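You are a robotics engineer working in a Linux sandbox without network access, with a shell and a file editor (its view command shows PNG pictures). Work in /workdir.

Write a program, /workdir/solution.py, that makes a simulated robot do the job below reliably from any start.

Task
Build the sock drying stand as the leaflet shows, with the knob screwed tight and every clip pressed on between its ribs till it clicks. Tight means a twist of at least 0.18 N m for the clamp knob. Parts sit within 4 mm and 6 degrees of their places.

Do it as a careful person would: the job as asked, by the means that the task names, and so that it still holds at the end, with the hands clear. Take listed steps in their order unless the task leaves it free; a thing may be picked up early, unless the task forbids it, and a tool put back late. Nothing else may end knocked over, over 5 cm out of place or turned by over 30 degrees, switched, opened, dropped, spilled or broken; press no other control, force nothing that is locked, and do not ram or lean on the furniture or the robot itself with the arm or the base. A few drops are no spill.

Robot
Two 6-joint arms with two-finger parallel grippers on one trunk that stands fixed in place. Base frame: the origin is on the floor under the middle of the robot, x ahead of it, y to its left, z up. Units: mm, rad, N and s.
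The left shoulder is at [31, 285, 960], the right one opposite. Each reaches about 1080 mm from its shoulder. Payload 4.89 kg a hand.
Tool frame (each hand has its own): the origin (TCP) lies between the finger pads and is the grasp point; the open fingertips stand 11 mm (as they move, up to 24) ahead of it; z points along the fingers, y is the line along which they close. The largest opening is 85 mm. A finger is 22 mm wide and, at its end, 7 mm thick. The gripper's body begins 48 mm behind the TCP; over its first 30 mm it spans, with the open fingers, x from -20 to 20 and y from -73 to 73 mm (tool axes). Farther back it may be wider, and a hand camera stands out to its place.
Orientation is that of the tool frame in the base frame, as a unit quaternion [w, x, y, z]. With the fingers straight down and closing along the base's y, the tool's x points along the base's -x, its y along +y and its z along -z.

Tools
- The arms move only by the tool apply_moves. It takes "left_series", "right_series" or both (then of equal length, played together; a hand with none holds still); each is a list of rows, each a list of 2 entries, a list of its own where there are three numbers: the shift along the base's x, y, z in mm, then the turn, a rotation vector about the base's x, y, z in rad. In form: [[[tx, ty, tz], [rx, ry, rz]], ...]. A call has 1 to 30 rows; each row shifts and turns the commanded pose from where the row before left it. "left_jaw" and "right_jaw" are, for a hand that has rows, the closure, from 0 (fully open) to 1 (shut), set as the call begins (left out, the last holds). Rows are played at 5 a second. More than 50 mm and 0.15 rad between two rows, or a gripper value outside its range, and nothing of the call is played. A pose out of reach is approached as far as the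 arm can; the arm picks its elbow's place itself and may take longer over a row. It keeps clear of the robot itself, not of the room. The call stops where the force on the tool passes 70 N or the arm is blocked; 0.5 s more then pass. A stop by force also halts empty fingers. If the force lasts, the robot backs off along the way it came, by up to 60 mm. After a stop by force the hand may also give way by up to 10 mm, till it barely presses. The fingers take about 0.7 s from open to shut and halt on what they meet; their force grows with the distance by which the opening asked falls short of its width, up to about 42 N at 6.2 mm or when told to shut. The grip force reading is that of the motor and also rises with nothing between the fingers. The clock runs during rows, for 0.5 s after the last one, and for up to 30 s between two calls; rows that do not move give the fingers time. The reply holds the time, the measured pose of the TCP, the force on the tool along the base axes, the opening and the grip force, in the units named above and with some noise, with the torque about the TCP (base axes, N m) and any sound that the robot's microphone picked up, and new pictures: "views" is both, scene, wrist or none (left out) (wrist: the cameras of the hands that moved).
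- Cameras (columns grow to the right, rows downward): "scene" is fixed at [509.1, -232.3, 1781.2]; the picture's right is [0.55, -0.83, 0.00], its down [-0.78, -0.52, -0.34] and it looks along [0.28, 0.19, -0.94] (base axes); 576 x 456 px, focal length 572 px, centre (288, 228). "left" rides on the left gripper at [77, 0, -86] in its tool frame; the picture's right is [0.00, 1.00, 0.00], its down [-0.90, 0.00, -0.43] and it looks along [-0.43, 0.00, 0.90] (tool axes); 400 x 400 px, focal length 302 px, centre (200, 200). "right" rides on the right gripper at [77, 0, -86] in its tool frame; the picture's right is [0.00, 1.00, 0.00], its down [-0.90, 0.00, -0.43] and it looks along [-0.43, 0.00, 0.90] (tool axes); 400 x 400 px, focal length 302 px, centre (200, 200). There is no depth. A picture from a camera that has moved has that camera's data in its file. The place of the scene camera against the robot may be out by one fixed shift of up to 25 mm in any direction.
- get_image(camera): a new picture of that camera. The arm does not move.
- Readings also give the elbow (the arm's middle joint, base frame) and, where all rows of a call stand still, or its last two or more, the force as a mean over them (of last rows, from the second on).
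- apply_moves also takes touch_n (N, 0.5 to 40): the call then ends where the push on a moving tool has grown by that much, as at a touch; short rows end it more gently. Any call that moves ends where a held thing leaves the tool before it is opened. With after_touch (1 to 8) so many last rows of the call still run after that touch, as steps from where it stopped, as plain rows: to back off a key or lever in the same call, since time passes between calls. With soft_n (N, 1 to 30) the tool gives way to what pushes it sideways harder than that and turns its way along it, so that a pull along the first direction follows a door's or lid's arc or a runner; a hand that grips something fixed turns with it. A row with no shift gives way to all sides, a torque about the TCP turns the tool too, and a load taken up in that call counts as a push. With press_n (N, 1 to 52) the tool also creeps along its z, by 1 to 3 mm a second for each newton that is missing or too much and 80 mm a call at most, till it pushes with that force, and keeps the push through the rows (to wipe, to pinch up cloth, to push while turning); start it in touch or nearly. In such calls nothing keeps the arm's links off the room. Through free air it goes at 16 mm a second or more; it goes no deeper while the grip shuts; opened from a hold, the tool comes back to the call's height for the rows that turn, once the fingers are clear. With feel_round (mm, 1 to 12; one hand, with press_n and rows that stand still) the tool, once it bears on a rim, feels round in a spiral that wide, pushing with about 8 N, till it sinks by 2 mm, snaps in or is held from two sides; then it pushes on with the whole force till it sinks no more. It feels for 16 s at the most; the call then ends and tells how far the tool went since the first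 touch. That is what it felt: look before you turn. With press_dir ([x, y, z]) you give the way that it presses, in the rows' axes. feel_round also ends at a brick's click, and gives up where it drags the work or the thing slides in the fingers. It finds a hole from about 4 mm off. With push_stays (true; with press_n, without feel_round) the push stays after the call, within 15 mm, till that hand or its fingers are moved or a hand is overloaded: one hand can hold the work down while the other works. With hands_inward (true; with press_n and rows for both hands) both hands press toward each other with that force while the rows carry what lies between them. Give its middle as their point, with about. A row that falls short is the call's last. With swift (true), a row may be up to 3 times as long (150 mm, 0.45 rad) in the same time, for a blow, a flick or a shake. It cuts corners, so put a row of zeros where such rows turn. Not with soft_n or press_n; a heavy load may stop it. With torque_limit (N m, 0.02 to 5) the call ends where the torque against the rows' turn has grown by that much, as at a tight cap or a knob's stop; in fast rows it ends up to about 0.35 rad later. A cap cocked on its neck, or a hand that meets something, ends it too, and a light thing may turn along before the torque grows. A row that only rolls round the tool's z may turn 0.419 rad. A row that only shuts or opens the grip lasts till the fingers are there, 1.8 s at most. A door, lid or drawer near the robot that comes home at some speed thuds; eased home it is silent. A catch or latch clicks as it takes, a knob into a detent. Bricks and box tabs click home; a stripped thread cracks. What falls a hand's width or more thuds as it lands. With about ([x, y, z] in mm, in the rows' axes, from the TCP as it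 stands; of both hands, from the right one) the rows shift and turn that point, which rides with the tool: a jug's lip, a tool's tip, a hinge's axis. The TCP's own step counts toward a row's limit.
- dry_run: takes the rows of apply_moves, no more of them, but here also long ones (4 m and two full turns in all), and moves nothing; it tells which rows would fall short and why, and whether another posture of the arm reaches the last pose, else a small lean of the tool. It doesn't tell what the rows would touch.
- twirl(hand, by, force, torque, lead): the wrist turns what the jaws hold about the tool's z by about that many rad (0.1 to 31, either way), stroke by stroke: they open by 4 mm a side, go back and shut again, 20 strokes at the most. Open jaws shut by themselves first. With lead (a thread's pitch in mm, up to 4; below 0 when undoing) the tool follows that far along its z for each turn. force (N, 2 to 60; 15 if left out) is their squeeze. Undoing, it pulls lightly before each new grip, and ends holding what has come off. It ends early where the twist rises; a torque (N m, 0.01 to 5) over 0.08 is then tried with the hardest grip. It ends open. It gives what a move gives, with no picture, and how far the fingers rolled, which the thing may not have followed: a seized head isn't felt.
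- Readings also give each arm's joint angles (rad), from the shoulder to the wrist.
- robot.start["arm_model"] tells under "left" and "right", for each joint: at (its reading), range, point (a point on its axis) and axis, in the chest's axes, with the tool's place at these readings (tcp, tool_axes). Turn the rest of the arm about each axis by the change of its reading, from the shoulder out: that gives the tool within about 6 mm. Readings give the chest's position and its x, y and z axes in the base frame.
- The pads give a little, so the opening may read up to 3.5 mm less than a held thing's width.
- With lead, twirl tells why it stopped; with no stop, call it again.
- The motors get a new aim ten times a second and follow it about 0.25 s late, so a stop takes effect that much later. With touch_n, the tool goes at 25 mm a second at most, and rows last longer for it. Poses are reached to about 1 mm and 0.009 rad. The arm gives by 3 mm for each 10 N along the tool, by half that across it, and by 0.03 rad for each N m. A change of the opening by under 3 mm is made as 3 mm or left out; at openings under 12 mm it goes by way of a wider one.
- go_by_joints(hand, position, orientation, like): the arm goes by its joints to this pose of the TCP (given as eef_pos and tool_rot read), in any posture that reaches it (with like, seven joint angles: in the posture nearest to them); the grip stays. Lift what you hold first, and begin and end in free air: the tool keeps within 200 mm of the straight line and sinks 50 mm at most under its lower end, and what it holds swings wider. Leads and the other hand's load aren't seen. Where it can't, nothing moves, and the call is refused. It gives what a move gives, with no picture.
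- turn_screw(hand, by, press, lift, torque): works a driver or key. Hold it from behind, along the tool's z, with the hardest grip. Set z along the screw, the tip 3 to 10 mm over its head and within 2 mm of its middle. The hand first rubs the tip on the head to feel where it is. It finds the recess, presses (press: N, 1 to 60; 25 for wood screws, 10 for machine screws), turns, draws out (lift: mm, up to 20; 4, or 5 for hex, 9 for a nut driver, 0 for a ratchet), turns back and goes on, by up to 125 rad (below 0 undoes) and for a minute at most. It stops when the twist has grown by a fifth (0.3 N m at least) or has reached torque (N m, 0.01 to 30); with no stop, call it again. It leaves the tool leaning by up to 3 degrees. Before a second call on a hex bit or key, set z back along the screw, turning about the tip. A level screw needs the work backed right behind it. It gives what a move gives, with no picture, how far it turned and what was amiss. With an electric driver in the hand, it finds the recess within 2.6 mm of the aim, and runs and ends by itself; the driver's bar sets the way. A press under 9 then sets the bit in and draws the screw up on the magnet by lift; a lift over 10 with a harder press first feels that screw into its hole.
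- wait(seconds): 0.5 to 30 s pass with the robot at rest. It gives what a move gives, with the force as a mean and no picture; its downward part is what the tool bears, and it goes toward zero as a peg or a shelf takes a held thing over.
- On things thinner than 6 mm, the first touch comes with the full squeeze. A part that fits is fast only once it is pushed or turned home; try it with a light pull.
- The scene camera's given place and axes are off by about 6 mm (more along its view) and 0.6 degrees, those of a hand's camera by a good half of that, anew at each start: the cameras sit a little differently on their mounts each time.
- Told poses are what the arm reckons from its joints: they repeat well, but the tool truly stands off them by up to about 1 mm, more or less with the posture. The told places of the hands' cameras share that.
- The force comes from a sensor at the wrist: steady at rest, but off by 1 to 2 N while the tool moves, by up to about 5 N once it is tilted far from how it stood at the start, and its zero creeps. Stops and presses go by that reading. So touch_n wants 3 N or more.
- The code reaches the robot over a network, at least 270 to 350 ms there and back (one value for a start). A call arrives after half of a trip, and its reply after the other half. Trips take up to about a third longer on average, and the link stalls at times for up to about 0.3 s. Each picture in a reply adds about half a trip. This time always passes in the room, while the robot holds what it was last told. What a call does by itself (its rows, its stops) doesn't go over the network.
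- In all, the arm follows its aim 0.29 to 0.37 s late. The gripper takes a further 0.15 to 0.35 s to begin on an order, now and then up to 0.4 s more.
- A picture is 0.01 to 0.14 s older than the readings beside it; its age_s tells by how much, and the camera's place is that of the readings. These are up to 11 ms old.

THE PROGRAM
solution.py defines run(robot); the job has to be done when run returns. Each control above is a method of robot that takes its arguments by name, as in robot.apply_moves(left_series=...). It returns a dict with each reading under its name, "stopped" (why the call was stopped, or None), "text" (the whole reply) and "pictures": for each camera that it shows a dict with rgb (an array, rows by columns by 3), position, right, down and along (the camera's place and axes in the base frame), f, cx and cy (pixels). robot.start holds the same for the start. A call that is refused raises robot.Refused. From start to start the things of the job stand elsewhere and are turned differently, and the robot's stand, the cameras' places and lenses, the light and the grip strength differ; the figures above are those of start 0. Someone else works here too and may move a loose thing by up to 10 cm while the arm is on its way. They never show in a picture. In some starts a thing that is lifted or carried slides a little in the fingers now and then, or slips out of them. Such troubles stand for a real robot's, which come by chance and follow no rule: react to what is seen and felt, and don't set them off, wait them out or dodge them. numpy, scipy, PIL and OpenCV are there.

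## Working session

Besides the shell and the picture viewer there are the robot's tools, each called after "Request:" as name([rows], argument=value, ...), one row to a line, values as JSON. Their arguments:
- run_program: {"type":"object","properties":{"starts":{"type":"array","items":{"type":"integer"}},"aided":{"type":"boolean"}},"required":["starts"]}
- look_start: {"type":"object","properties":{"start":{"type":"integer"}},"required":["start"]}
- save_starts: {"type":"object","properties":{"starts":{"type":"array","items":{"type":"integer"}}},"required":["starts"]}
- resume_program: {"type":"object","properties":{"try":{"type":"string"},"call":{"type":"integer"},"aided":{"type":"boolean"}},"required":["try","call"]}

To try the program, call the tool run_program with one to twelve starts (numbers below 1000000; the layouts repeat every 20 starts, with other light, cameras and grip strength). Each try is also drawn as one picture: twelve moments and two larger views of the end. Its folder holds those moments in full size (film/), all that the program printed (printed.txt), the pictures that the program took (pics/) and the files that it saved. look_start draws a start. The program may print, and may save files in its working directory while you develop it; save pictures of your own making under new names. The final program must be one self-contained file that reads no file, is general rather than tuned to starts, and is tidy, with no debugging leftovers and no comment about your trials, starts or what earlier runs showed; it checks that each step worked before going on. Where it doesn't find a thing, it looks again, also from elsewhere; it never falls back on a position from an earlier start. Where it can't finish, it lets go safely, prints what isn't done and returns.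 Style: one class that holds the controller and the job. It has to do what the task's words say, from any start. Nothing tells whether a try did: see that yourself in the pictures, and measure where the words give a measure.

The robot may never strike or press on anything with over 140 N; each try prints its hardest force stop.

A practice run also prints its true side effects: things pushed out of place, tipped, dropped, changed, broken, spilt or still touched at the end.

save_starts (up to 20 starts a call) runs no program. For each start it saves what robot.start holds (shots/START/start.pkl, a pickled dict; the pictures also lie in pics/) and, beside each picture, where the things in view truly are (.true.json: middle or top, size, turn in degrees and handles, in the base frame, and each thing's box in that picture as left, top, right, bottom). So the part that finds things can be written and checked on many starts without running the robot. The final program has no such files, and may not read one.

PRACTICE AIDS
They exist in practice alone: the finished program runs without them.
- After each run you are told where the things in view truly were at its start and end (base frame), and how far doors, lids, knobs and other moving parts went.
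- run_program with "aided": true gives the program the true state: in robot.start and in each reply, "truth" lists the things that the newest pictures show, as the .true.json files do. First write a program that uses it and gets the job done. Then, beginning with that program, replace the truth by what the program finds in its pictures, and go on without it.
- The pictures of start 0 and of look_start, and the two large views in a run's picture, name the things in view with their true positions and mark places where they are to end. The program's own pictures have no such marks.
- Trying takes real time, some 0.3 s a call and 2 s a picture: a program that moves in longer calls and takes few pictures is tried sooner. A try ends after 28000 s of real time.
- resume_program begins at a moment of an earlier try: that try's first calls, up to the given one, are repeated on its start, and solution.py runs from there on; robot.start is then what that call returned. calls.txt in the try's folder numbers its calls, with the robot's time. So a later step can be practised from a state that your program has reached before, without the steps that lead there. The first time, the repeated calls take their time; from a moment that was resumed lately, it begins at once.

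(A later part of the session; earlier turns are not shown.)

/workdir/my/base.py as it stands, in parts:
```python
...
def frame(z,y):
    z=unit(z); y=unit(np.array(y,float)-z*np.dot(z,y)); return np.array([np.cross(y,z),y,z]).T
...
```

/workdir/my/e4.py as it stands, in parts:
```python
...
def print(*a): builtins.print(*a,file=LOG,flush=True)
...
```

View /workdir/tmp/a.png

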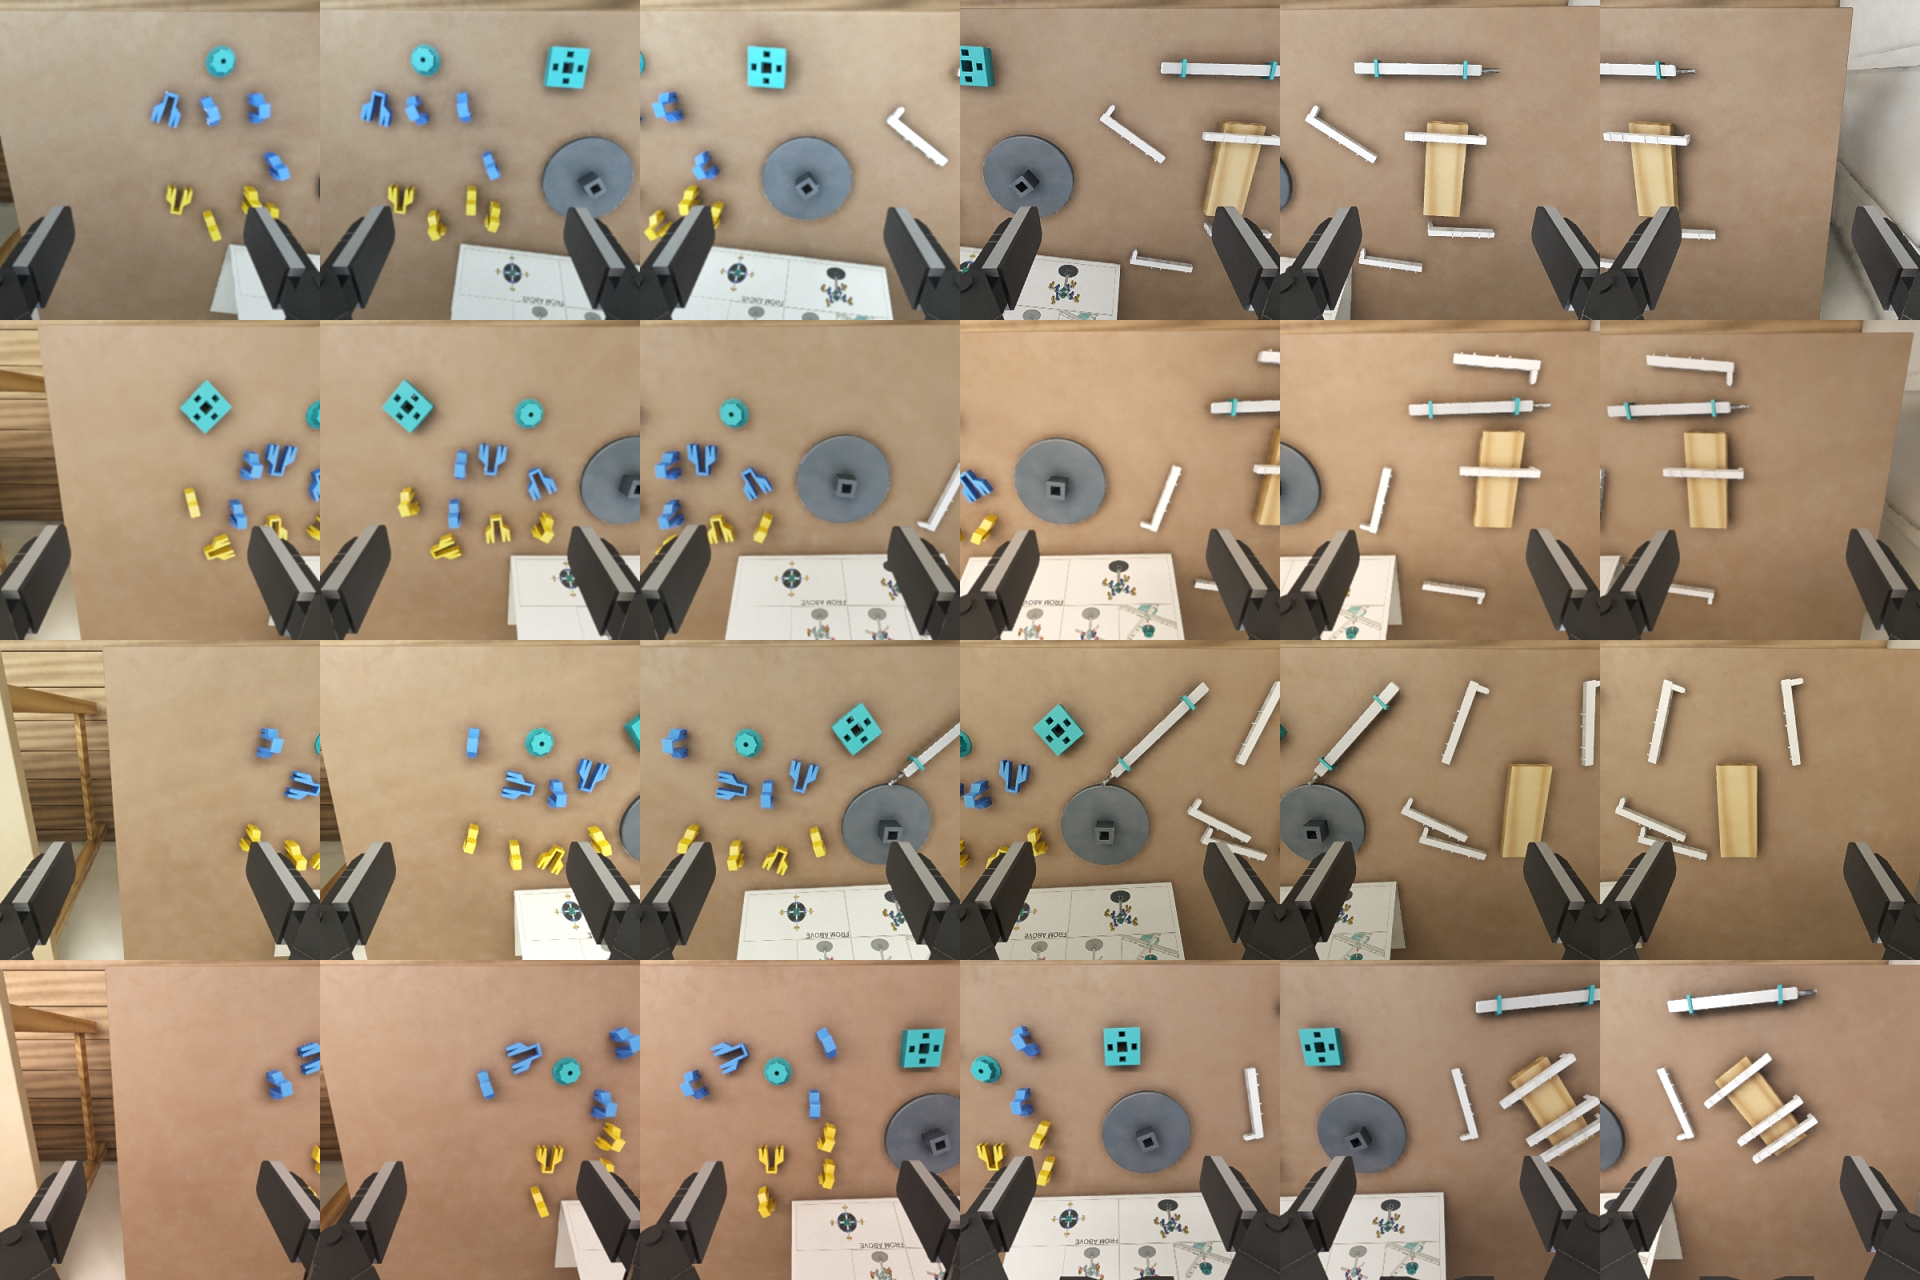

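```bash
mkdir -p /workdir/src && cd /workdir && cat > src/a_geom.py <<'E'
"""Builds the sock drying stand of the leaflet.

Foot, pole, hub, four arms, knob, blue clips on the inner slots, yellow clips on the outer ones.
Every thing is a model of convex solids that is fitted to the hand cameras' pictures.  A planner
chooses hands and grasps, with a set-down or a handover where one grasp will not do.
Lengths are in mm, angles in rad, and poses are 4 x 4 matrices in the base frame.
"""
import functools
import itertools
from types import SimpleNamespace as Record

import cv2
import numpy as np
from scipy.spatial import ConvexHull
from scipy.spatial.transform import Rotation

cv2.setNumThreads(1)

# ---------------------------------------------------------------------------- geometry

X, Y, Z = np.eye(3)
QUARTER = np.pi / 2
DEGREE = np.pi / 180
TABLE = 740.0
HANDS = ("left", "right")
norm = np.linalg.norm


def turn(vector):
    return cv2.Rodrigues(np.array(vector, float))[0]


def turn_between(start, end):
    """The rotation vector, in base axes, that turns one pose into another."""
    return Rotation.from_matrix(end[:3, :3] @ start[:3, :3].T).as_rotvec()


def pose(place=(0, 0, 0), rotation=(0, 0, 0)):
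    """A pose from a place and a rotation vector or matrix."""
    result = np.eye(4)
    result[:3, :3] = rotation if np.ndim(rotation) == 2 else turn(rotation)
    result[:3, 3] = place
    return result


def shifted(start, shift):
    return pose(start[:3, 3] + shift, start[:3, :3])


def inverse(at):
    return pose(-at[:3, 3] @ at[:3, :3], at[:3, :3].T)


def placed(at, points):
    return np.asarray(points, float) @ at[:3, :3].T + at[:3, 3]


def unit(vector):
    return vector / norm(vector, axis=-1, keepdims=True)


def tool_axes(pointing, closing):
    return np.column_stack([np.cross(closing, pointing), closing, pointing])


def box(xs, ys, zs):
    return np.array(list(itertools.product(xs, ys, zs)), float)


def square(half, zs):
    return box((-half, half), (-half, half), zs)


def drum(radius, zs, sides):
    angles = np.arange(sides) * 2 * np.pi / sides
    return np.array([(radius * np.cos(a), radius * np.sin(a), z) for z in zs for a in angles])


def slab(half, outline):
    """A solid of an outline in (y, z) that reaches equally far to both sides along x."""
    return np.array([(x, y, z) for x in (-half, half) for y, z in outline], float)


def rectangle(x, y, half_x, half_y, z):
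    return np.array([(x + a * half_x, y + b * half_y, z)
                     for a, b in ((1, 1), (-1, 1), (-1, -1), (1, -1))], float)


def make_shape(solids, rims=()):
    """A union of convex solids (colour, corners), with the rims (colour, loop, facing) of holes.

    Each edge keeps the two planes that meet in it and a point on its near side.  A rim's
    second plane faces no camera, so that it counts as an outline whenever its face is seen.
    """
    planes, edges = [], []
    for colour, corners in solids:
        faces = ConvexHull(corners).equations
        faces = faces[np.unique(faces.round(3) + 0.0, axis=0, return_index=True)[1]]
        planes.append(faces)
        touches = np.abs(corners @ faces[:, :3].T + faces[:, 3]) < 1e-2
        for i, j in zip(*np.nonzero(np.triu(touches.astype(int) @ touches.T > 1, 1))):
            first, second = faces[touches[i] & touches[j]][:2]
            edges.append((corners[i], corners[j], first, second, corners.mean(0), colour, False))
    for colour, loop, facing in rims:
        for a, b in zip(loop, np.roll(loop, -1, 0)):
            edges.append((a, b, np.append(facing, -facing @ a), (0, 0, 0, -1),
                          a + b - loop.mean(0), colour, True))
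    most = max(map(len, planes))
    corners = np.vstack([points for _, points in solids])
    middle = (corners.min(0) + corners.max(0)) / 2
    names = ("a", "b", "first", "second", "near", "colour", "rim")
    return Record(
        solids=solids, colours=np.array([colour for colour, _ in solids]), corners=corners,
        planes=np.array([np.pad(faces, ((0, most - len(faces)), (0, 0)), "edge") for faces in planes]),
        edges=Record(**dict(zip(names, map(np.array, zip(*edges))))),
        middle=middle, radius=norm(corners - middle, axis=1).max())


def distance_to(thing, points):
    """A lower bound of each point's distance from a thing, negative within it."""
    local = placed(inverse(thing.pose), points)
    planes = thing.shape.planes
    return (planes[..., :3] @ local.T + planes[..., 3:]).max(1).min(0)


def middle_of(thing):
    return placed(thing.pose, thing.shape.middle)


# ---------------------------------------------------------------------------- the things

BATTEN_TOP = 24.0


def clip_shape(colour):
    leg = ([(6.5, 34), (10.5, 34), (10.5, 48), (6.5, 48)],
           [(8.5, 0), (13.4, 0), (15.8, 23), (15.8, 29.76), (10.5, 34), (6.5, 34), (6.5, 30)],
           [(18.3, 0), (23, 0), (23, 24), (15.8, 29.76), (15.8, 23)])
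    return make_shape([(colour, box((-8, 8), (-10.5, 10.5), (48, 53)))]
                      + [(colour, slab(8, [(side * y, z) for y, z in outline]))
                         for outline in leg for side in (1, -1)])


SHAPES = dict(
    foot=make_shape([("grey", drum(85, (0, 11), 32)), ("grey", square(16, (11, 44)))],
                    [("grey", rectangle(0, 0, 8.5, 8.5, 44), Z)]),
    pole=make_shape([("white", square(8, (0, 201))), ("steel", drum(4, (201, 231), 8)),
                     ("teal", square(13, (32, 38))), ("teal", square(13, (172, 178)))]),
    hub=make_shape([("teal", square(29, (0, 24)))],
                   [("teal", rectangle(*hole, z), facing) for z, facing in ((24, Z), (0, -Z))
                    for hole in ((0, 0, 8.5, 8.5), (20, 0, 4.5, 5.5), (-20, 0, 4.5, 5.5),
                                 (0, 20, 5.5, 4.5), (0, -20, 5.5, 4.5))]),
    arm=make_shape([("white", box((-6, 130), (-6, 6), (0, 14))),
                    ("white", np.vstack([box((-4, 4), (-5, 5), (0, -16)), box((-2.5, 2.5), (-3.5, 3.5), (-20,))]))]
                   + [("white", box((x - 1, x + 1), (-6, 6), (14, 17))) for x in (41.7, 62.2, 98, 118.3)]),
    knob=make_shape([("teal", drum(22, (0, 4), 24)), ("teal", drum(17, (4, 22), 16))],
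                    [("teal", drum(4.25, (z,), 8), facing) for z, facing in ((22, Z), (0, -Z))]),
    blue=clip_shape("blue"),
    yellow=clip_shape("yellow"),
    batten=make_shape([("tan", box((-32, 32), (-80, 80), (0, BATTEN_TOP)))]),
    leaflet=make_shape([("white", np.vstack([box((0, 200), (-210, 210), (0,)), box((100,), (-210, 210), (266,))]))]))


def make_thing(kind, at):
    return Record(kind=kind, shape=SHAPES[kind], pose=at, seated=False)


def lying(kind, rotation):
    """The pose of a part that is so turned and lies on the table, its middle over the origin."""
    shape, at = SHAPES[kind], pose(rotation=rotation)
    x, y, _ = placed(at, shape.middle)
    return shifted(at, (-x, -y, TABLE - placed(at, shape.corners)[:, 2].min()))


def fingertip(opening):
    """How far the fingertips stand ahead of the TCP."""
    return np.sqrt(57.1 ** 2 - (opening / 2 - 4.9) ** 2) - 32.5


@functools.lru_cache(maxsize=None)
def gripper_shape(opening):
    """The fingers as they hide things from the hand's own camera."""
    inner, tip = opening / 2, fingertip(opening)
    outlines = ((11, [(inner, tip), (inner + 7.5, tip), (inner + 7.5, tip - 37.5), (inner, tip - 37.5)]),
                (9, [(inner + 7, tip - 2), (inner + 16, tip - 12), (inner + 18, tip - 37), (inner + 7, tip - 37)]),
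                (15, [(inner + 1, tip - 36), (inner + 18, tip - 28), (inner + 33, tip - 50), (inner + 1, tip - 52)]),
                (21, [(inner + 1, tip - 42), (inner + 33, tip - 46), (74, -78), (60, -100), (5, -100), (5, -85)]))
    return make_shape([("dark", slab(half, [(side * y, z) for y, z in outline]))
                       for half, outline in outlines for side in (1, -1)])
E
cat > src/b_vision.py <<'E'


# ---------------------------------------------------------------------------- vision

def ramp(values, low, high):
    return np.clip((values - low) / (high - low), 0, 1)


def colour_maps(rgb):
    """How far each pixel is of each colour (0 to 1), judged against the table's brown."""
    log = np.log(cv2.GaussianBlur(rgb, (0, 0), 0.6) + 4)
    red, blue, light = log[..., 0] - log[..., 1], log[..., 2] - log[..., 1], log.mean(2)
    brown = (red > 0.1) & (blue < -0.12) & (blue > -0.6) & (light > 4.3)
    if brown.sum() < 500:
        brown = light > 0
    table_red, table_blue, table_light = (np.median(values[brown]) for values in (red, blue, light))
    light = light - table_light
    warmth = (red - blue) / max(table_red - table_blue, 0.25)
    yellowness = red * table_blue / max(table_red, 0.1) - blue
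    lit = ramp(light, -1.5, -1.1)
    cool = ramp(-red, 0.07, 0.2) * lit
    bluish = ramp((blue - table_blue) / np.maximum(table_red - red, 0.05), 0.5, 0.62)
    yellow = ramp(yellowness, 0.24, 0.4) * ramp(-blue, 0.3, 0.45) * lit
    paleness = light - 0.6 * warmth
    return dict(
        blue=ramp(blue - red, 0.15, 0.4) * bluish * lit, teal=cool * (1 - bluish), yellow=yellow,
        white=ramp(warmth, 0.72, 0.48) * ramp(light + 0.3 * warmth, 0.1, 0.25) * (1 - cool),
        grey=ramp(warmth, 0.5, 0.25) * ramp(light, 0.3, 0.15) * (1 - cool),
        tan=ramp(yellowness + 0.4 * light, 0.12, 0.22) * ramp(warmth, 0.5, 0.7) * ramp(light, -0.1, 0.05),
        dark=ramp(light, -0.3, -0.7))


def make_view(picture, tool, opening, mount):
    """A hand camera's picture; mount is what that camera's told place lacks, in tool axes."""
    rgb = np.asarray(picture["rgb"], np.float32)
    return Record(
        rgb=rgb, maps=colour_maps(rgb), tool=tool, focal=picture["f"],
        eye=np.array(picture["position"], float) + tool[:3, :3] @ mount,
        axes=np.array([picture[name] for name in ("right", "down", "along")], float),
        centre=np.array([picture["cx"], picture["cy"]]) - 0.5,
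        gripper=Record(shape=gripper_shape(round(opening)), pose=tool))


def project(view, points):
    local = (points - view.eye) @ view.axes.T
    return view.centre + view.focal * local[..., :2] / np.maximum(local[..., 2:], 5)


def rays(view, pixels):
    return unit((pixels - view.centre) / view.focal @ view.axes[:2] + view.axes[2])


def at_height(view, pixels, z):
    """Where the rays of these pixels come down to a height."""
    along = rays(view, pixels)
    return view.eye + along * (z - view.eye[2]) / np.minimum(along[..., 2:], -0.05)


def sample(image, pixels):
    """An image's values between its pixels, at an array of rows of places."""
    pixels = pixels.astype(np.float32)
    return cv2.remap(image, pixels[..., 0], pixels[..., 1], cv2.INTER_LINEAR, borderMode=cv2.BORDER_REPLICATE)


def silhouette(view, shape, at, colours=None):
    """The mask of a shape's solids (of some colours) in a view."""
    mask = np.zeros(view.rgb.shape[:2], np.uint8)
    for colour, corners in shape.solids:
        if colours is None or colour in colours:
            pixels = np.clip(project(view, placed(at, corners)), -3000, 3000)
            cv2.fillConvexPoly(mask, cv2.convexHull(np.round(pixels * 16).astype(np.int32)), 1, shift=4)
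    return mask
E
cat > my/dev.py <<'E'
import sys,glob,pickle,time
exec(''.join(open(f).read() for f in sorted(glob.glob('/workdir/src/[ab]_*.py'))))
def tool_of(st,h):
    q=st[h+'_tool_rot']; return pose(st[h+'_eef_pos'],Rotation.from_quat([*q[1:],q[0]]).as_matrix())
def load(run):
    return pickle.load(open(f'/workdir/runs/{run}/shots.pkl','rb'))
def vw(sh,mount=(0,0,0)):
    h=sh['cam']; return make_view(sh['pic'],tool_of(sh['state'],h),sh['state'][h+'_opening'],np.array(mount,float))
def grid(ims,cols):
    ims=list(ims)
    while len(ims)%cols: ims.append(np.zeros_like(ims[0]))
    return np.vstack([np.hstack(ims[k:k+cols]) for k in range(0,len(ims),cols)])
COL=dict(blue=(255,0,0),teal=(200,200,0),yellow=(0,255,255),white=(255,255,255),grey=(160,60,160),tan=(0,70,160))
def mapimg(v):
    o=np.zeros(v.rgb.shape,np.float32)
    for k,c in COL.items(): o+=v.maps[k][...,None]*np.array(c,np.float32)
    o=np.clip(o,0,255).astype(np.uint8)
    g=silhouette(v,v.gripper.shape,v.tool); cv2.drawContours(o,cv2.findContours(g,cv2.RETR_LIST,cv2.CHAIN_APPROX_NONE)[0],-1,(0,255,0),1)
    return o
E
cat > tmp/t1.py <<'E'
exec(open('/workdir/my/dev.py').read())
ims=[]
for s,i in ((20,2),(20,5),(21,2),(22,3),(23,4),(24,2),(24,3),(25,2),(26,4),(27,5),(29,0),(32,2),(34,3),(37,4),(37,3)):
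    ims.append(mapimg(vw(load(f'008_start{s}')[i])))
S=load('007_start38')
for i in (0,2,3,5,7,13,15,19,21): ims.append(mapimg(vw(S[i])))
cv2.imwrite('/workdir/tmp/a.png',cv2.resize(grid(ims,6),None,fx=.8,fy=.8,interpolation=cv2.INTER_AREA))
E
python3 tmp/t1.py
```

```text
(no output)
```

View /workdir/tmp/a.png

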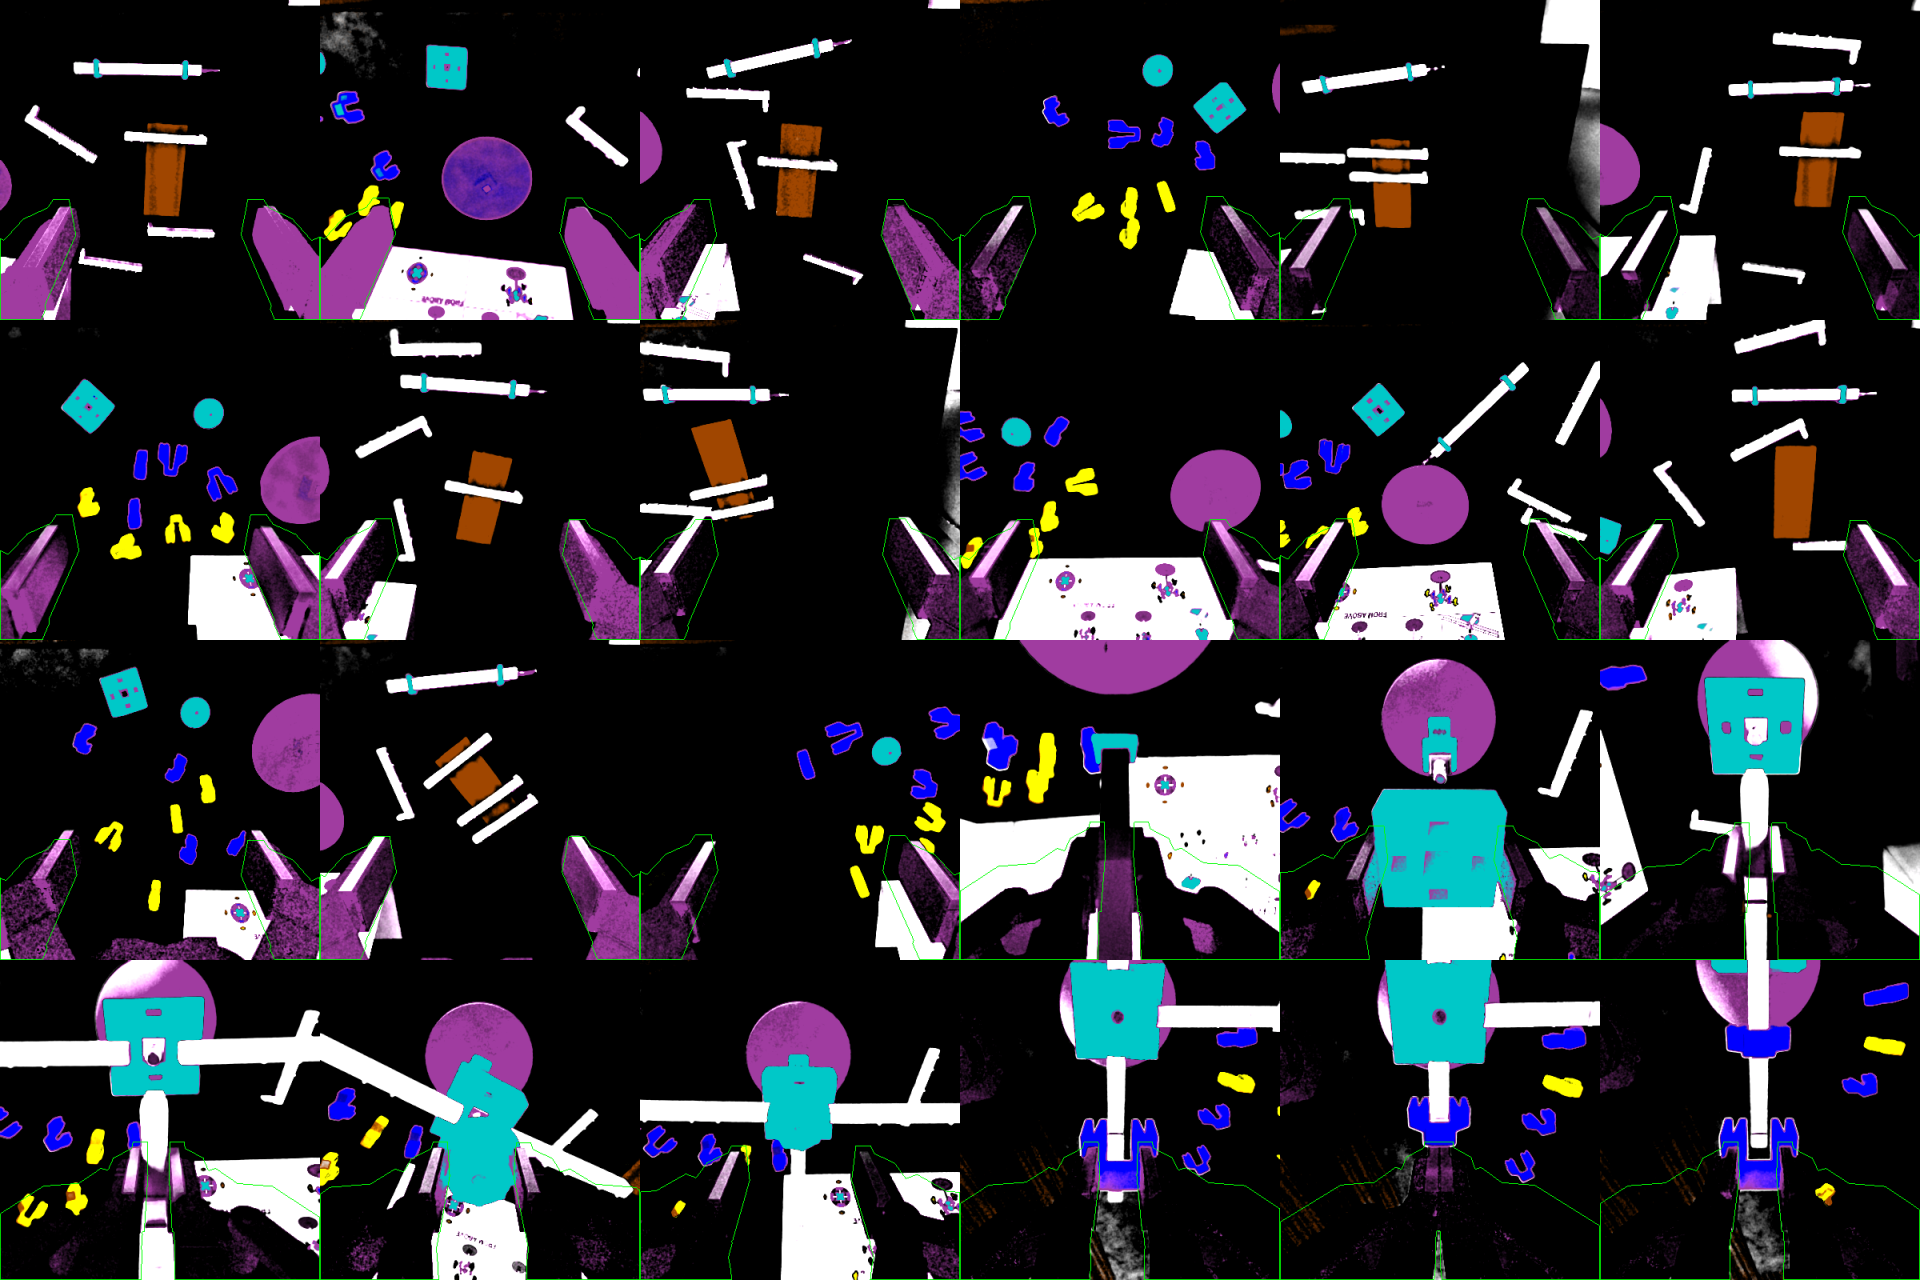

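```bash
cd /workdir && cat > src/b_vision.py <<'E'


# ---------------------------------------------------------------------------- vision

# How far a fit may shift (mm) and turn (rad) a thing from where it is thought to be.
ON_TABLE = (15, 15, 0.05, 1e-3, 1e-3, 0.3)
SEEN_BEFORE = (2.5, 2.5, 0.05, 1e-3, 1e-3, 0.04)
LEANING = (15, 15, 4, 0.1, 0.1, 0.3)
IN_HAND = (2.0, 0.3, 2.0, 0.005, 0.04, 0.005)

PADS = make_shape([("dark", np.array([(x, side * y, z) for y in (42.5, 44.5) for x, z in
                                      ((11, -27), (11, 7.5), (8.5, 10), (-8.5, 10), (-11, 7.5), (-11, -27))]))
                   for side in (1, -1)])


def rest_poses(kind, rotations, headings, period):
    return [pose(rotation=Z * period * k / headings) @ lying(kind, rotation)
            for rotation in rotations for k in range(headings)]


def clip_rests(kind):
    return (rest_poses(kind, [0 * X, np.pi * X], 12, np.pi)
            + rest_poses(kind, [QUARTER * Y, QUARTER * X], 24, 2 * np.pi))


# The ways in which each thing can come to rest on a level top.
RESTS = dict(
    foot=rest_poses("foot", [0 * X], 6, QUARTER),
    batten=rest_poses("batten", [0 * X], 24, np.pi),
    hub=rest_poses("hub", [0 * X], 9, QUARTER) + rest_poses("hub", [QUARTER * X], 12, np.pi),
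    pole=rest_poses("pole", [QUARTER * Y], 72, 2 * np.pi),
    knob=(rest_poses("knob", [0 * X, np.pi * X], 1, np.pi)
          + rest_poses("knob", [103 * DEGREE * X], 18, 2 * np.pi)),
    arm=rest_poses("arm", [QUARTER * X, -QUARTER * X, 8.9 * DEGREE * Y, np.pi * X], 48, 2 * np.pi),
    blue=clip_rests("blue"), yellow=clip_rests("yellow"))
ACROSS_BATTEN = [shifted(at, (BATTEN_TOP - 20) * Z) for at in rest_poses("arm", [0 * X], 48, 2 * np.pi)]
SUPPORTS = dict(batten=BATTEN_TOP, foot=DISC_TOP)


def ramp(values, low, high):
    return np.clip((values - low) / (high - low), 0, 1)


def colour_maps(rgb):
    """How far each pixel is of each colour (0 to 1), with the table's brown as the reference."""
    log = np.log(cv2.GaussianBlur(rgb, (0, 0), 0.6) + 4)
    red, blue, light = log[..., 0] - log[..., 1], log[..., 2] - log[..., 1], log.mean(2)
    for least_red, most_blue in ((0.05, -0.08), (0.12, -0.17)):
        brown = (red > least_red) & (blue < most_blue) & (blue > -0.6) & (light > 4.3)
        if brown.sum() > 2000:
            red, blue = red - np.median(red[brown]) + 0.2, blue - np.median(blue[brown]) - 0.26
    light = light - (np.median(light[brown]) if brown.sum() > 2000 else 5.0)
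    warmth, yellowness = (red - blue) / 0.46, -1.3 * red - blue
    lit = ramp(light, -1.5, -1.1)
    cool = ramp(-red, 0.1, 0.22) * lit
    bluish = ramp((blue + 0.26) / np.maximum(0.2 - red, 0.05), 0.42, 0.54)
    neutral = ramp(warmth, 0.7, 0.45) * (1 - cool)
    return dict(
        blue=ramp(blue - red, 0.22, 0.45) * bluish * lit, teal=cool * (1 - bluish),
        yellow=ramp(yellowness, 0.24, 0.4) * ramp(-blue, 0.3, 0.45) * lit,
        white=neutral * ramp(light + 0.3 * warmth, 0.1, 0.25), steel=neutral,
        grey=neutral * ramp(warmth, 0.55, 0.3) * ramp(light, 0.45, 0.25),
        tan=ramp(yellowness + 0.4 * light, 0.1, 0.2) * ramp(warmth, 0.5, 0.7) * ramp(light, -0.1, 0.05),
        dark=ramp(light, -0.3, -0.7))


def make_view(picture, tool, opening, mount):
    """A hand camera's picture; mount is what that camera's told place lacks, in tool axes."""
    rgb = np.asarray(picture["rgb"], np.float32)
    return Record(
        rgb=rgb, size=rgb.shape[:2], maps=colour_maps(rgb), focal=picture["f"],
        eye=np.array(picture["position"], float) + tool[:3, :3] @ mount,
        axes=np.array([picture[name] for name in ("right", "down", "along")], float),
        centre=np.array([picture["cx"], picture["cy"]]) - 0.5,
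        gripper=Record(shape=gripper_shape(round(opening)), pose=tool))


def project(view, points):
    local = (points - view.eye) @ view.axes.T
    return view.centre + view.focal * local[..., :2] / np.maximum(local[..., 2:], 5)


def rays(view, pixels):
    return unit((pixels - view.centre) / view.focal @ view.axes[:2] + view.axes[2])


def at_height(view, pixels, z):
    """Where the rays of these pixels come down to a height."""
    along = rays(view, pixels)
    return view.eye + along * (z - view.eye[2]) / np.minimum(along[..., 2:], -0.05)


def sample(image, pixels):
    """An image's values between its pixels, at an array of rows of places."""
    pixels = pixels.astype(np.float32)
    return cv2.remap(image, pixels[..., 0], pixels[..., 1], cv2.INTER_LINEAR, borderMode=cv2.BORDER_REPLICATE)


def silhouette(view, shape, at, colour=None):
    """The mask of a shape in a view, or of its solids of one colour."""
    mask = np.zeros(view.size, np.uint8)
    pixels = np.round(np.clip(project(view, placed(at, shape.corners)), -3000, 3000) * 16).astype(np.int32)
    for corners, own_colour in zip(np.split(pixels, shape.splits), shape.colours):
        if colour in (None, own_colour):
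            cv2.fillConvexPoly(mask, cv2.convexHull(corners), 1, shift=4)
    return mask


def first_hits(view, pixels, things):
    """The distance, the colour and the thing's index of what the ray of each pixel meets first."""
    along = rays(view, pixels)
    depth, colour, owner = np.full(len(along), np.inf), np.full(len(along), "", "U8"), np.full(len(along), -1)
    for index, thing in enumerate(things):
        way = middle_of(thing) - view.eye
        near = np.nonzero(way @ way - np.maximum(along @ way, 0) ** 2 < thing.shape.radius ** 2)[0]
        if len(near):
            planes = thing.shape.planes
            slope = planes[..., :3] @ (along[near] @ thing.pose[:3, :3]).T + 1e-9
            reach = -(planes @ np.append(placed(inverse(thing.pose), view.eye), 1))[..., None] / slope
            enter = np.where(slope < 0, reach, 0).max(1)
            enter[enter >= np.where(slope > 0, reach, np.inf).min(1)] = np.inf
            nearer = enter.min(0) < depth[near]
            hit = near[nearer]
            depth[hit], owner[hit] = enter.min(0)[nearer], index
            colour[hit] = thing.shape.colours[enter.argmin(0)[nearer]]
    return depth, colour, owner


def outline(view, thing, others):
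    """Points along those edges of a thing that should show, with their outward normals in the view."""
    edges = thing.shape.edges
    eye = np.append(placed(inverse(thing.pose), view.eye), 1)
    a, b, near = project(view, placed(thing.pose, [edges.a, edges.b, edges.near]))
    shows = ((edges.first @ eye > 0) != (edges.second @ eye > 0)) & (edges.colour != "steel")
    counts = np.where(shows, np.clip((norm(b - a, axis=1) - 1) // 2.5, 0, 70), 0).astype(int)
    edge = np.repeat(np.arange(len(counts)), counts)
    share = (np.arange(len(edge)) - (np.cumsum(counts) - counts)[edge] + 1) / (counts[edge] + 1)
    points = edges.a[edge] + share[:, None] * (edges.b - edges.a)[edge]
    world = placed(thing.pose, points)
    pixels, normals = project(view, world), unit((b - a)[edge][:, ::-1] * (1, -1))
    normals *= np.sign(((pixels - near[edge]) * normals).sum(1))[:, None]
    colours, rim = edges.colour[edge], edges.rim[edge]
    depth, colour, owner = (values.reshape(2, -1) for values in first_hits(
        view, np.vstack([pixels - normals, pixels + 2 * normals]), [thing, *others]))
    keep = ((owner[0] == 0) & (colour[0] == colours) & (rim | (colour[1] != colours))
            & (depth[1] > norm(world - view.eye, axis=1) - 4)
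            & (np.minimum(pixels, np.array(view.size[::-1]) - 1 - pixels).min(1) > 3))
    return Record(points=points[keep], pixels=pixels[keep], normals=normals[keep],
                  colours=colours[keep], rim=rim[keep])


def edge_offsets(view, line, reach):
    """How far out along each normal the picture's edge lies (px), and how clear it is (0 to 1)."""
    steps = np.arange(-reach - 2, reach + 2.1, 0.5)
    spots = line.pixels[:, None] + steps[:, None] * line.normals[:, None]
    aside = 0.6 * (line.normals[:, ::-1] * (1, -1))[:, None]
    rgb = (sample(view.rgb, spots + aside) + sample(view.rgb, spots - aside)) / 2
    within = np.zeros(spots.shape[:2])
    for colour in set(line.colours):
        within[line.colours == colour] = sample(view.maps[colour], spots[line.colours == colour])
    if line.rim.any():
        light = rgb[line.rim].mean(2)
        within[line.rim] *= ramp(light / (np.percentile(light * within[line.rim], 75) + 1), 0.55, 0.85)
    slope = norm(rgb[:, 5:-3] - rgb[:, 3:-5], axis=2)
    leaves = np.clip(within[:, :-8] - within[:, 8:], 0, 1)
    steps = steps[4:-4]
    merit = np.sqrt(slope) * (0.1 + leaves) * (1 - 0.4 * (steps / reach) ** 2)
    merit[:, 1:-1] *= (slope[:, 1:-1] >= slope[:, :-2]) & (slope[:, 1:-1] >= slope[:, 2:])
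    best, row = merit[:, 1:-1].argmax(1) + 1, np.arange(len(merit))
    before, peak, after = (slope[row, best + k] for k in (-1, 0, 1))
    offsets = steps[best] + 0.25 * (after - before) / np.maximum(2 * peak - before - after, 1e-3)
    return offsets, ramp(peak, 3, 12) * (0.15 + 0.85 * leaves[row, best]) * (merit[row, best] > 0)


def fit(view, thing, others, spread, frame=None, reaches=(7, 4, 2.5, 2)):
    """Moves a thing's edges onto those of the picture, as far as spread allows in frame's axes.

    Returns the pose, the share of its edge points that found their edge, and their number.
    """
    frame = pose(middle_of(thing)) if frame is None else frame
    stiffness = np.diag(1 / np.array([*spread, 0.4]) ** 2)
    change, moved = np.zeros(7), Record(shape=thing.shape, pose=thing.pose)
    for reach in reaches:
        line = outline(view, moved, others)
        if len(line.points) < 8:
            return Record(pose=thing.pose, share=0.0, count=0)
        offsets, clarity = edge_offsets(view, line, reach)
        wanted = (line.pixels * line.normals).sum(1) + offsets
        for scale in reach * np.array([1, 0.5, 0.3, 0.3]):
            world = placed(moved.pose, line.points)
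            pixels = project(view, world)
            misses = wanted - (pixels * line.normals).sum(1) - change[6]
            lean = ((pixels - view.centre) * line.normals).sum(1, keepdims=True)
            pull = ((view.focal * line.normals @ view.axes[:2] - lean * view.axes[2])
                    / ((world - view.eye) @ view.axes[2])[:, None])
            slopes = np.column_stack([pull @ frame[:3, :3], np.cross(world - frame[:3, 3], pull) @ frame[:3, :3],
                                      np.ones(len(pull))])
            weighted = slopes.T * (0.7 * clarity / (1 + (misses / scale) ** 2))
            change += np.linalg.solve(weighted @ slopes + stiffness, weighted @ misses - stiffness @ change)
            moved.pose = frame @ pose(change[:3], change[3:6]) @ inverse(frame) @ thing.pose
    found = ramp(clarity, 0.1, 0.4) * ramp(np.abs(misses), 1.6, 0.8)
    return Record(pose=moved.pose, share=found.mean(), count=len(found))


def mount_error(view):
    """What a camera's told place lacks (tool axes), from where it sees its open fingers' pads."""
    tool = view.gripper.pose
    pads = fit(view, Record(shape=PADS, pose=tool), [], (4, 4, 4, 1e-3, 1e-3, 1e-3), tool, (14, 8, 4, 2, 2))
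    return -(inverse(tool) @ pads.pose)[:3, 3], pads.share


def evidence(view, kind, others):
    """For each colour of a kind: 1 where a pixel has it, -1 where not, 0 where other things may be."""
    hidden = silhouette(view, view.gripper.shape, view.gripper.pose)
    for other in others:
        if other.kind not in SUPPORTS:
            hidden |= silhouette(view, other.shape, other.pose)
    hidden = cv2.dilate(hidden, np.ones((5, 5), np.uint8))
    any_part = np.max([view.maps[colour] for colour in ("blue", "yellow", "teal", "white")], 0)
    return {colour: (1 - hidden) * (view.maps[colour] - (1 - view.maps[colour]) * (1 - 0.8 * any_part))
            for colour in set(SHAPES[kind].colours)}


def support_under(point, others, margin=0.0):
    """The batten or the foot, if one of them lies under a point."""
    for other in others:
        if other.kind in SUPPORTS and distance_to(other, [(*point[:2], TABLE + 0.01)])[0] < margin:
            return other
    return None


def guesses(view, kind, maps, pixel, others):
    """The resting poses near a pixel whose silhouettes cover the most evidence, best first."""
    shape, spot = SHAPES[kind], at_height(view, pixel, TABLE + 12)
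    rests = [(None, at) for at in RESTS[kind]]
    support = support_under(spot, others, 0.7 * shape.radius) if kind not in SUPPORTS else None
    if support:
        rests += [(support, shifted(at, SUPPORTS[support.kind] * Z)) for at in RESTS[kind]]
        rests += [(support, at) for at in ACROSS_BATTEN if (kind, support.kind) == ("arm", "batten")]
    axes = tool_axes(unit(spot - view.eye), unit(np.cross(spot - view.eye, view.axes[0]))).T
    per_mm, half = min(0.7, 45 / shape.radius), 1.1 * shape.radius
    small, large = (Record(eye=view.eye, axes=axes, focal=per_mm * norm(spot - view.eye),
                           size=(2 * reach + 1,) * 2, centre=np.full(2, reach))
                    for reach in (int(half * per_mm), int(1.8 * half * per_mm)))
    grid = project(view, view.eye + 100 * rays(large, np.indices(large.size)[::-1].transpose(1, 2, 0)))
    seen = np.minimum(grid, np.array(view.size[::-1]) - 1 - grid).min(2) >= 0
    windows = {colour: sample(cv2.blur(values, (2, 2), anchor=(0, 0)), grid - 0.5) * seen
               for colour, values in maps.items()}
    scored = []
    for support, rest in rests:
        middle = placed(rest, shape.middle)
        at = shifted(rest, at_height(view, pixel, middle[2]) - middle)
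        scores = sum(cv2.matchTemplate(window, silhouette(small, shape, at, colour).astype(np.float32), cv2.TM_CCORR)
                     for colour, window in windows.items())
        _, score, _, corner = cv2.minMaxLoc(scores)
        place = at_height(large, corner + small.centre, middle[2])
        if kind in SUPPORTS or support_under(place, others) is support:
            scored.append((score, shifted(rest, place - middle)))
    return [at for _, at in sorted(scored, key=lambda pair: -pair[0])]


def judge(views, all_maps, kind, at, others):
    """Fits a guess to the first view and weighs it against the evidence of them all."""
    thing = make_thing(kind, at)
    thing.score = area = 0.0
    for view, maps in zip(views, all_maps):
        first = view is views[0]
        if not first and np.abs(project(view, middle_of(thing)) - view.centre).max() > 220:
            continue
        result = fit(view, thing, [view.gripper, *others], ON_TABLE if first else SEEN_BEFORE,
                     reaches=(7, 4, 2.5, 2) if first else (4, 2))
        for colour, values in maps.items():
            covered = values[silhouette(view, thing.shape, result.pose, colour) > 0]
            thing.score += covered.sum()
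            area += np.abs(covered).sum()
        if first:
            thing.pose, thing.share = result.pose, result.share
            thing.seen = area * (norm(middle_of(thing) - view.eye) / view.focal) ** 2
    thing.fill = thing.score / max(area, 1)
    return thing


def seeds(view, maps, kind):
    """The middles of the patches where a kind may lie, each with its promise and its mask."""
    mask = (np.max(list(maps.values()), 0) > 0.3).astype(np.uint8)
    unseen = np.pad(np.abs(list(maps.values())).max(0)[2:-2, 2:-2] < 1e-6, 2, constant_values=True)
    unseen = cv2.dilate(unseen.astype(np.uint8), np.ones((5, 5), np.uint8))
    count, labels, stats, middles = cv2.connectedComponentsWithStats(mask)
    cut = np.bincount(labels[unseen > 0], minlength=count)
    for label in range(1, count):
        spot = at_height(view, middles[label], TABLE + 12)
        area = stats[label, cv2.CC_STAT_AREA] * (norm(spot - view.eye) / view.focal) ** 2
        if area > LEAST_AREA[kind] and 540 < spot[0] < 1230 and abs(spot[1]) < 750:
            patch = labels == label
            if kind != "pole" or (maps["teal"][patch] > 0.3).sum() > 15:
                promise = min(area / LEAST_AREA[kind], 3) - cut[label] / 10 - norm(middles[label] - view.centre) / 200
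                yield promise, middles[label], patch


LEAST_AREA = dict(foot=6000, batten=2000, hub=900, pole=1100, knob=450, arm=550, blue=300, yellow=300)


def find(views, kind, others, count, near=None, within=np.inf):
    """Finds up to so many things of a kind, besides the others, that lie at rest in the views."""
    found, rejected = [], [np.zeros(view.size, bool) for view in views]
    for _ in range(count + 5):
        if len(found) == count:
            break
        all_maps = [evidence(view, kind, others + found) for view in views]
        options = []
        for index, view in enumerate(views):
            for promise, pixel, patch in seeds(view, all_maps[index], kind):
                way = 0 if near is None else norm(at_height(view, pixel, near[2]) - near)
                if rejected[index][patch].mean() < 0.5 and way < within:
                    options.append((promise - way / 5, index, pixel, patch))
        if not options:
            break
        _, index, pixel, patch = max(options, key=lambda option: option[0])
        order = [index] + [k for k in range(len(views)) if k != index]
        rivals = []
        for at in guesses(views[index], kind, all_maps[index], pixel, others + found):
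            if len(rivals) < 6 and all(norm(turn_between(at, rival)) > 0.2 for rival in rivals):
                rivals.append(at)
        judged = [judge([views[k] for k in order], [all_maps[k] for k in order], kind, at, others + found)
                  for at in rivals]
        best = max(judged, key=lambda thing: thing.score * (1 + 0.3 * thing.share), default=None)
        if best and best.fill > 0.5 and best.share > 0.5 and best.seen > LEAST_AREA[kind]:
            found.append(best)
        else:
            rejected[index] |= patch
    return found


def find_leaflet(views):
    """The leaflet, from the longest straight white edge that faces the robot; views look away from it."""
    points = []
    for view in views:
        free = cv2.dilate(silhouette(view, view.gripper.shape, view.gripper.pose), np.ones((9, 9), np.uint8)) == 0
        pale = view.maps["steel"] > 0.5
        rows, columns = np.nonzero(pale[1:] & ~pale[:-1] & free[1:])
        points.append(at_height(view, np.column_stack([columns, rows + 1.0]), TABLE)[:, :2])
    points = np.unique(np.round(np.vstack(points) / 3) * 3, axis=0)
    points = points[(points[:, 0] > 800) & (points[:, 0] < 1200) & (np.abs(points[:, 1]) < 650)]
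    best, most = None, 50
    for heading in np.arange(-45, 46) * DEGREE:
        depth, side = (points @ turn(heading * Z)[:2, :2]).T
        cells = np.histogram2d(depth, side, (np.arange(300, 1500, 3), np.arange(-1400, 1400, 4)))[0]
        cells = cv2.dilate((cells > 0).astype(np.float32), np.ones((3, 1), np.uint8))
        votes = cv2.GaussianBlur(cv2.boxFilter(cells, -1, (105, 1), normalize=False), (9, 3), 0)
        _, score, _, (column, row) = cv2.minMaxLoc(votes)
        if score > most:
            best, most = pose(rotation=heading * Z) @ pose((301.5 + 3 * row, 4 * column - 1398, TABLE)), score
    return None if best is None else make_thing("leaflet", best)
E
python3 - <<'E'
import re
p='/workdir/src/a_geom.py'; s=open(p).read()
s=s.replace("BATTEN_TOP = 24.0\n","BATTEN_TOP = 24.0\nDISC_TOP = 11.0\n").replace("drum(85, (0, 11), 32)), (\"grey\", square(16, (11, 44))","drum(85, (0, DISC_TOP), 32)), (\"grey\", square(16, (DISC_TOP, 44))")
s=s.replace("corners=corners,\n","corners=corners,\n        splits=np.cumsum([len(points) for _, points in solids])[:-1],\n").replace("solids=solids, colours","colours")
open(p,'w').write(s)
p='/workdir/my/dev.py'; s=open(p).read()
s=s.replace("v.gripper.shape,v.tool","v.gripper.shape,v.gripper.pose")
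s+='''
def truth_of(S):
    out={}
    for sh in S:
        T=sh['truth']; T=T['things'] if isinstance(T,dict) else T
        for t in T or []: out[(t['name'],tuple(np.round(np.array(t['centre'])/8)))]=t
    return list(out.values())
def kind_of(t): return t['name'].split()[0] if 'clip' in t['name'] else t['name'].split()[-1]
def overlay(v,things,scale=2,others=None):
    im=cv2.resize(v.rgb[...,::-1].astype(np.uint8),None,fx=scale,fy=scale,interpolation=cv2.INTER_CUBIC)
    for t in things:
        L=outline(v,t,[o for o in (others if others is not None else things+[v.gripper]) if o is not t])
        for p in L.pixels:
            x,y=((p+.5)*scale).astype(int); im[y:y+1+(scale>2),x:x+1+(scale>2)]=(0,0,255)
    return im
'''
open(p,'w').write(s)
E
cat > tmp/t2.py <<'E'
exec(open('/workdir/my/dev.py').read())
M={}
for s in (20,21,22,23,24,25,26,27,29,32,34,37):
    S=load(f'008_start{s}')
    for h in HANDS:
        r=[mount_error(vw(sh)) for sh in S[:6] if sh['cam']==h]
        m=np.array([x[0] for x in r]); M[s,h]=np.median(m,0)
        print(s,h,np.median(m,0).round(2),np.ptp(m,axis=0).round(2),np.round([x[1] for x in r],2))
print(np.mean(list(M.values()),0),np.std(list(M.values()),0))
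v=vw(load('008_start24')[2],M[24,'left']); v2=vw(load('008_start34')[3],M[34,'right'])
ims=[overlay(x,[Record(shape=PADS,pose=x.gripper.pose)],4,[])[880:] for x in (v,v2)]
cv2.imwrite('/workdir/tmp/a.png',np.vstack(ims))
E
python3 tmp/t2.py
```

```text
20 left [ 0.83 -4.06  1.36] [0.3  0.07 0.41] [0.89 0.89 0.88]
20 right [ 1.58 -0.89  0.94] [0.31 0.34 0.36] [0.86 0.86 0.85]
21 left [-1.59  2.13  2.16] [0.24 0.17 0.06] [0.83 0.83 0.72]
21 right [ 1.79  2.16 -5.94] [0.57 0.19 0.13] [0.83 0.85 0.85]
22 left [-1.27 -0.46 -2.93] [0.29 0.2  0.3 ] [0.88 0.88 0.88]
22 right [-0.12 -1.98  3.58] [0.3  0.34 0.29] [0.87 0.87 0.87]
23 left [1.23 0.34 1.58] [0.1  0.23 0.45] [0.88 0.87 0.88]
23 right [-1.29 -3.29 -1.66] [0.29 0.1  0.17] [0.88 0.88 0.88]
24 left [ 4.79 -1.46  0.05] [0.06 0.32 0.14] [0.87 0.88 0.88]
24 right [-0.83  1.17  5.55] [0.31 0.11 0.43] [0.88 0.86 0.85]
25 left [-1.08  3.76 -0.78] [0.39 0.33 0.32] [0.88 0.88 0.84]
25 right [-1.44  0.66 -5.3 ] [0.16 0.34 0.3 ] [0.87 0.88 0.87]
26 left [-3.77 -0.58 -0.37] [0.14 0.19 0.4 ] [0.82 0.83 0.84]
26 right [-5.19 -1.44  4.32] [0.42 0.13 0.51] [0.32 0.24 0.24]
27 left [-1.97 -3.45 -1.43] [0.3  0.08 0.18] [0.88 0.88 0.88]
27 right [-1.11  2.75 -1.49] [0.14 0.44 0.23] [0.88 0.88 0.88]
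29 left [ 0.3   0.49 -0.81] [0.29 0.14 0.22] [0.88 0.87 0.88]
29 right [-1.63 -0.18  1.2 ] [0.19 0.15 0.23] [0.87 0.87 0.87]
32 left [-0.7   0.51  1.13] [0.35 0.23 0.23] [0.88 0.88 0.88]
32 right [  4.48  -1.05 -11.29] [0.46 0.13 0.17] [0.87 0.86 0.87]
34 left [ 0.34 -0.92 -0.26] [0.14 0.25 0.25] [0.86 0.88 0.89]
34 right [ -1.14  -1.71 -10.43] [0.13 0.26 0.39] [0.86 0.85 0.84]
37 left [ 0.58  0.54 -4.78] [0.05 0.26 0.18] [0.87 0.88 0.88]
37 right [-5.26 -1.23 -6.47] [0.85 0.04 7.9 ] [0.09 0.14 0.15]
[-0.51954671 -0.3418031  -1.33577753] [2.35491566 1.89186954 4.15010063]
```

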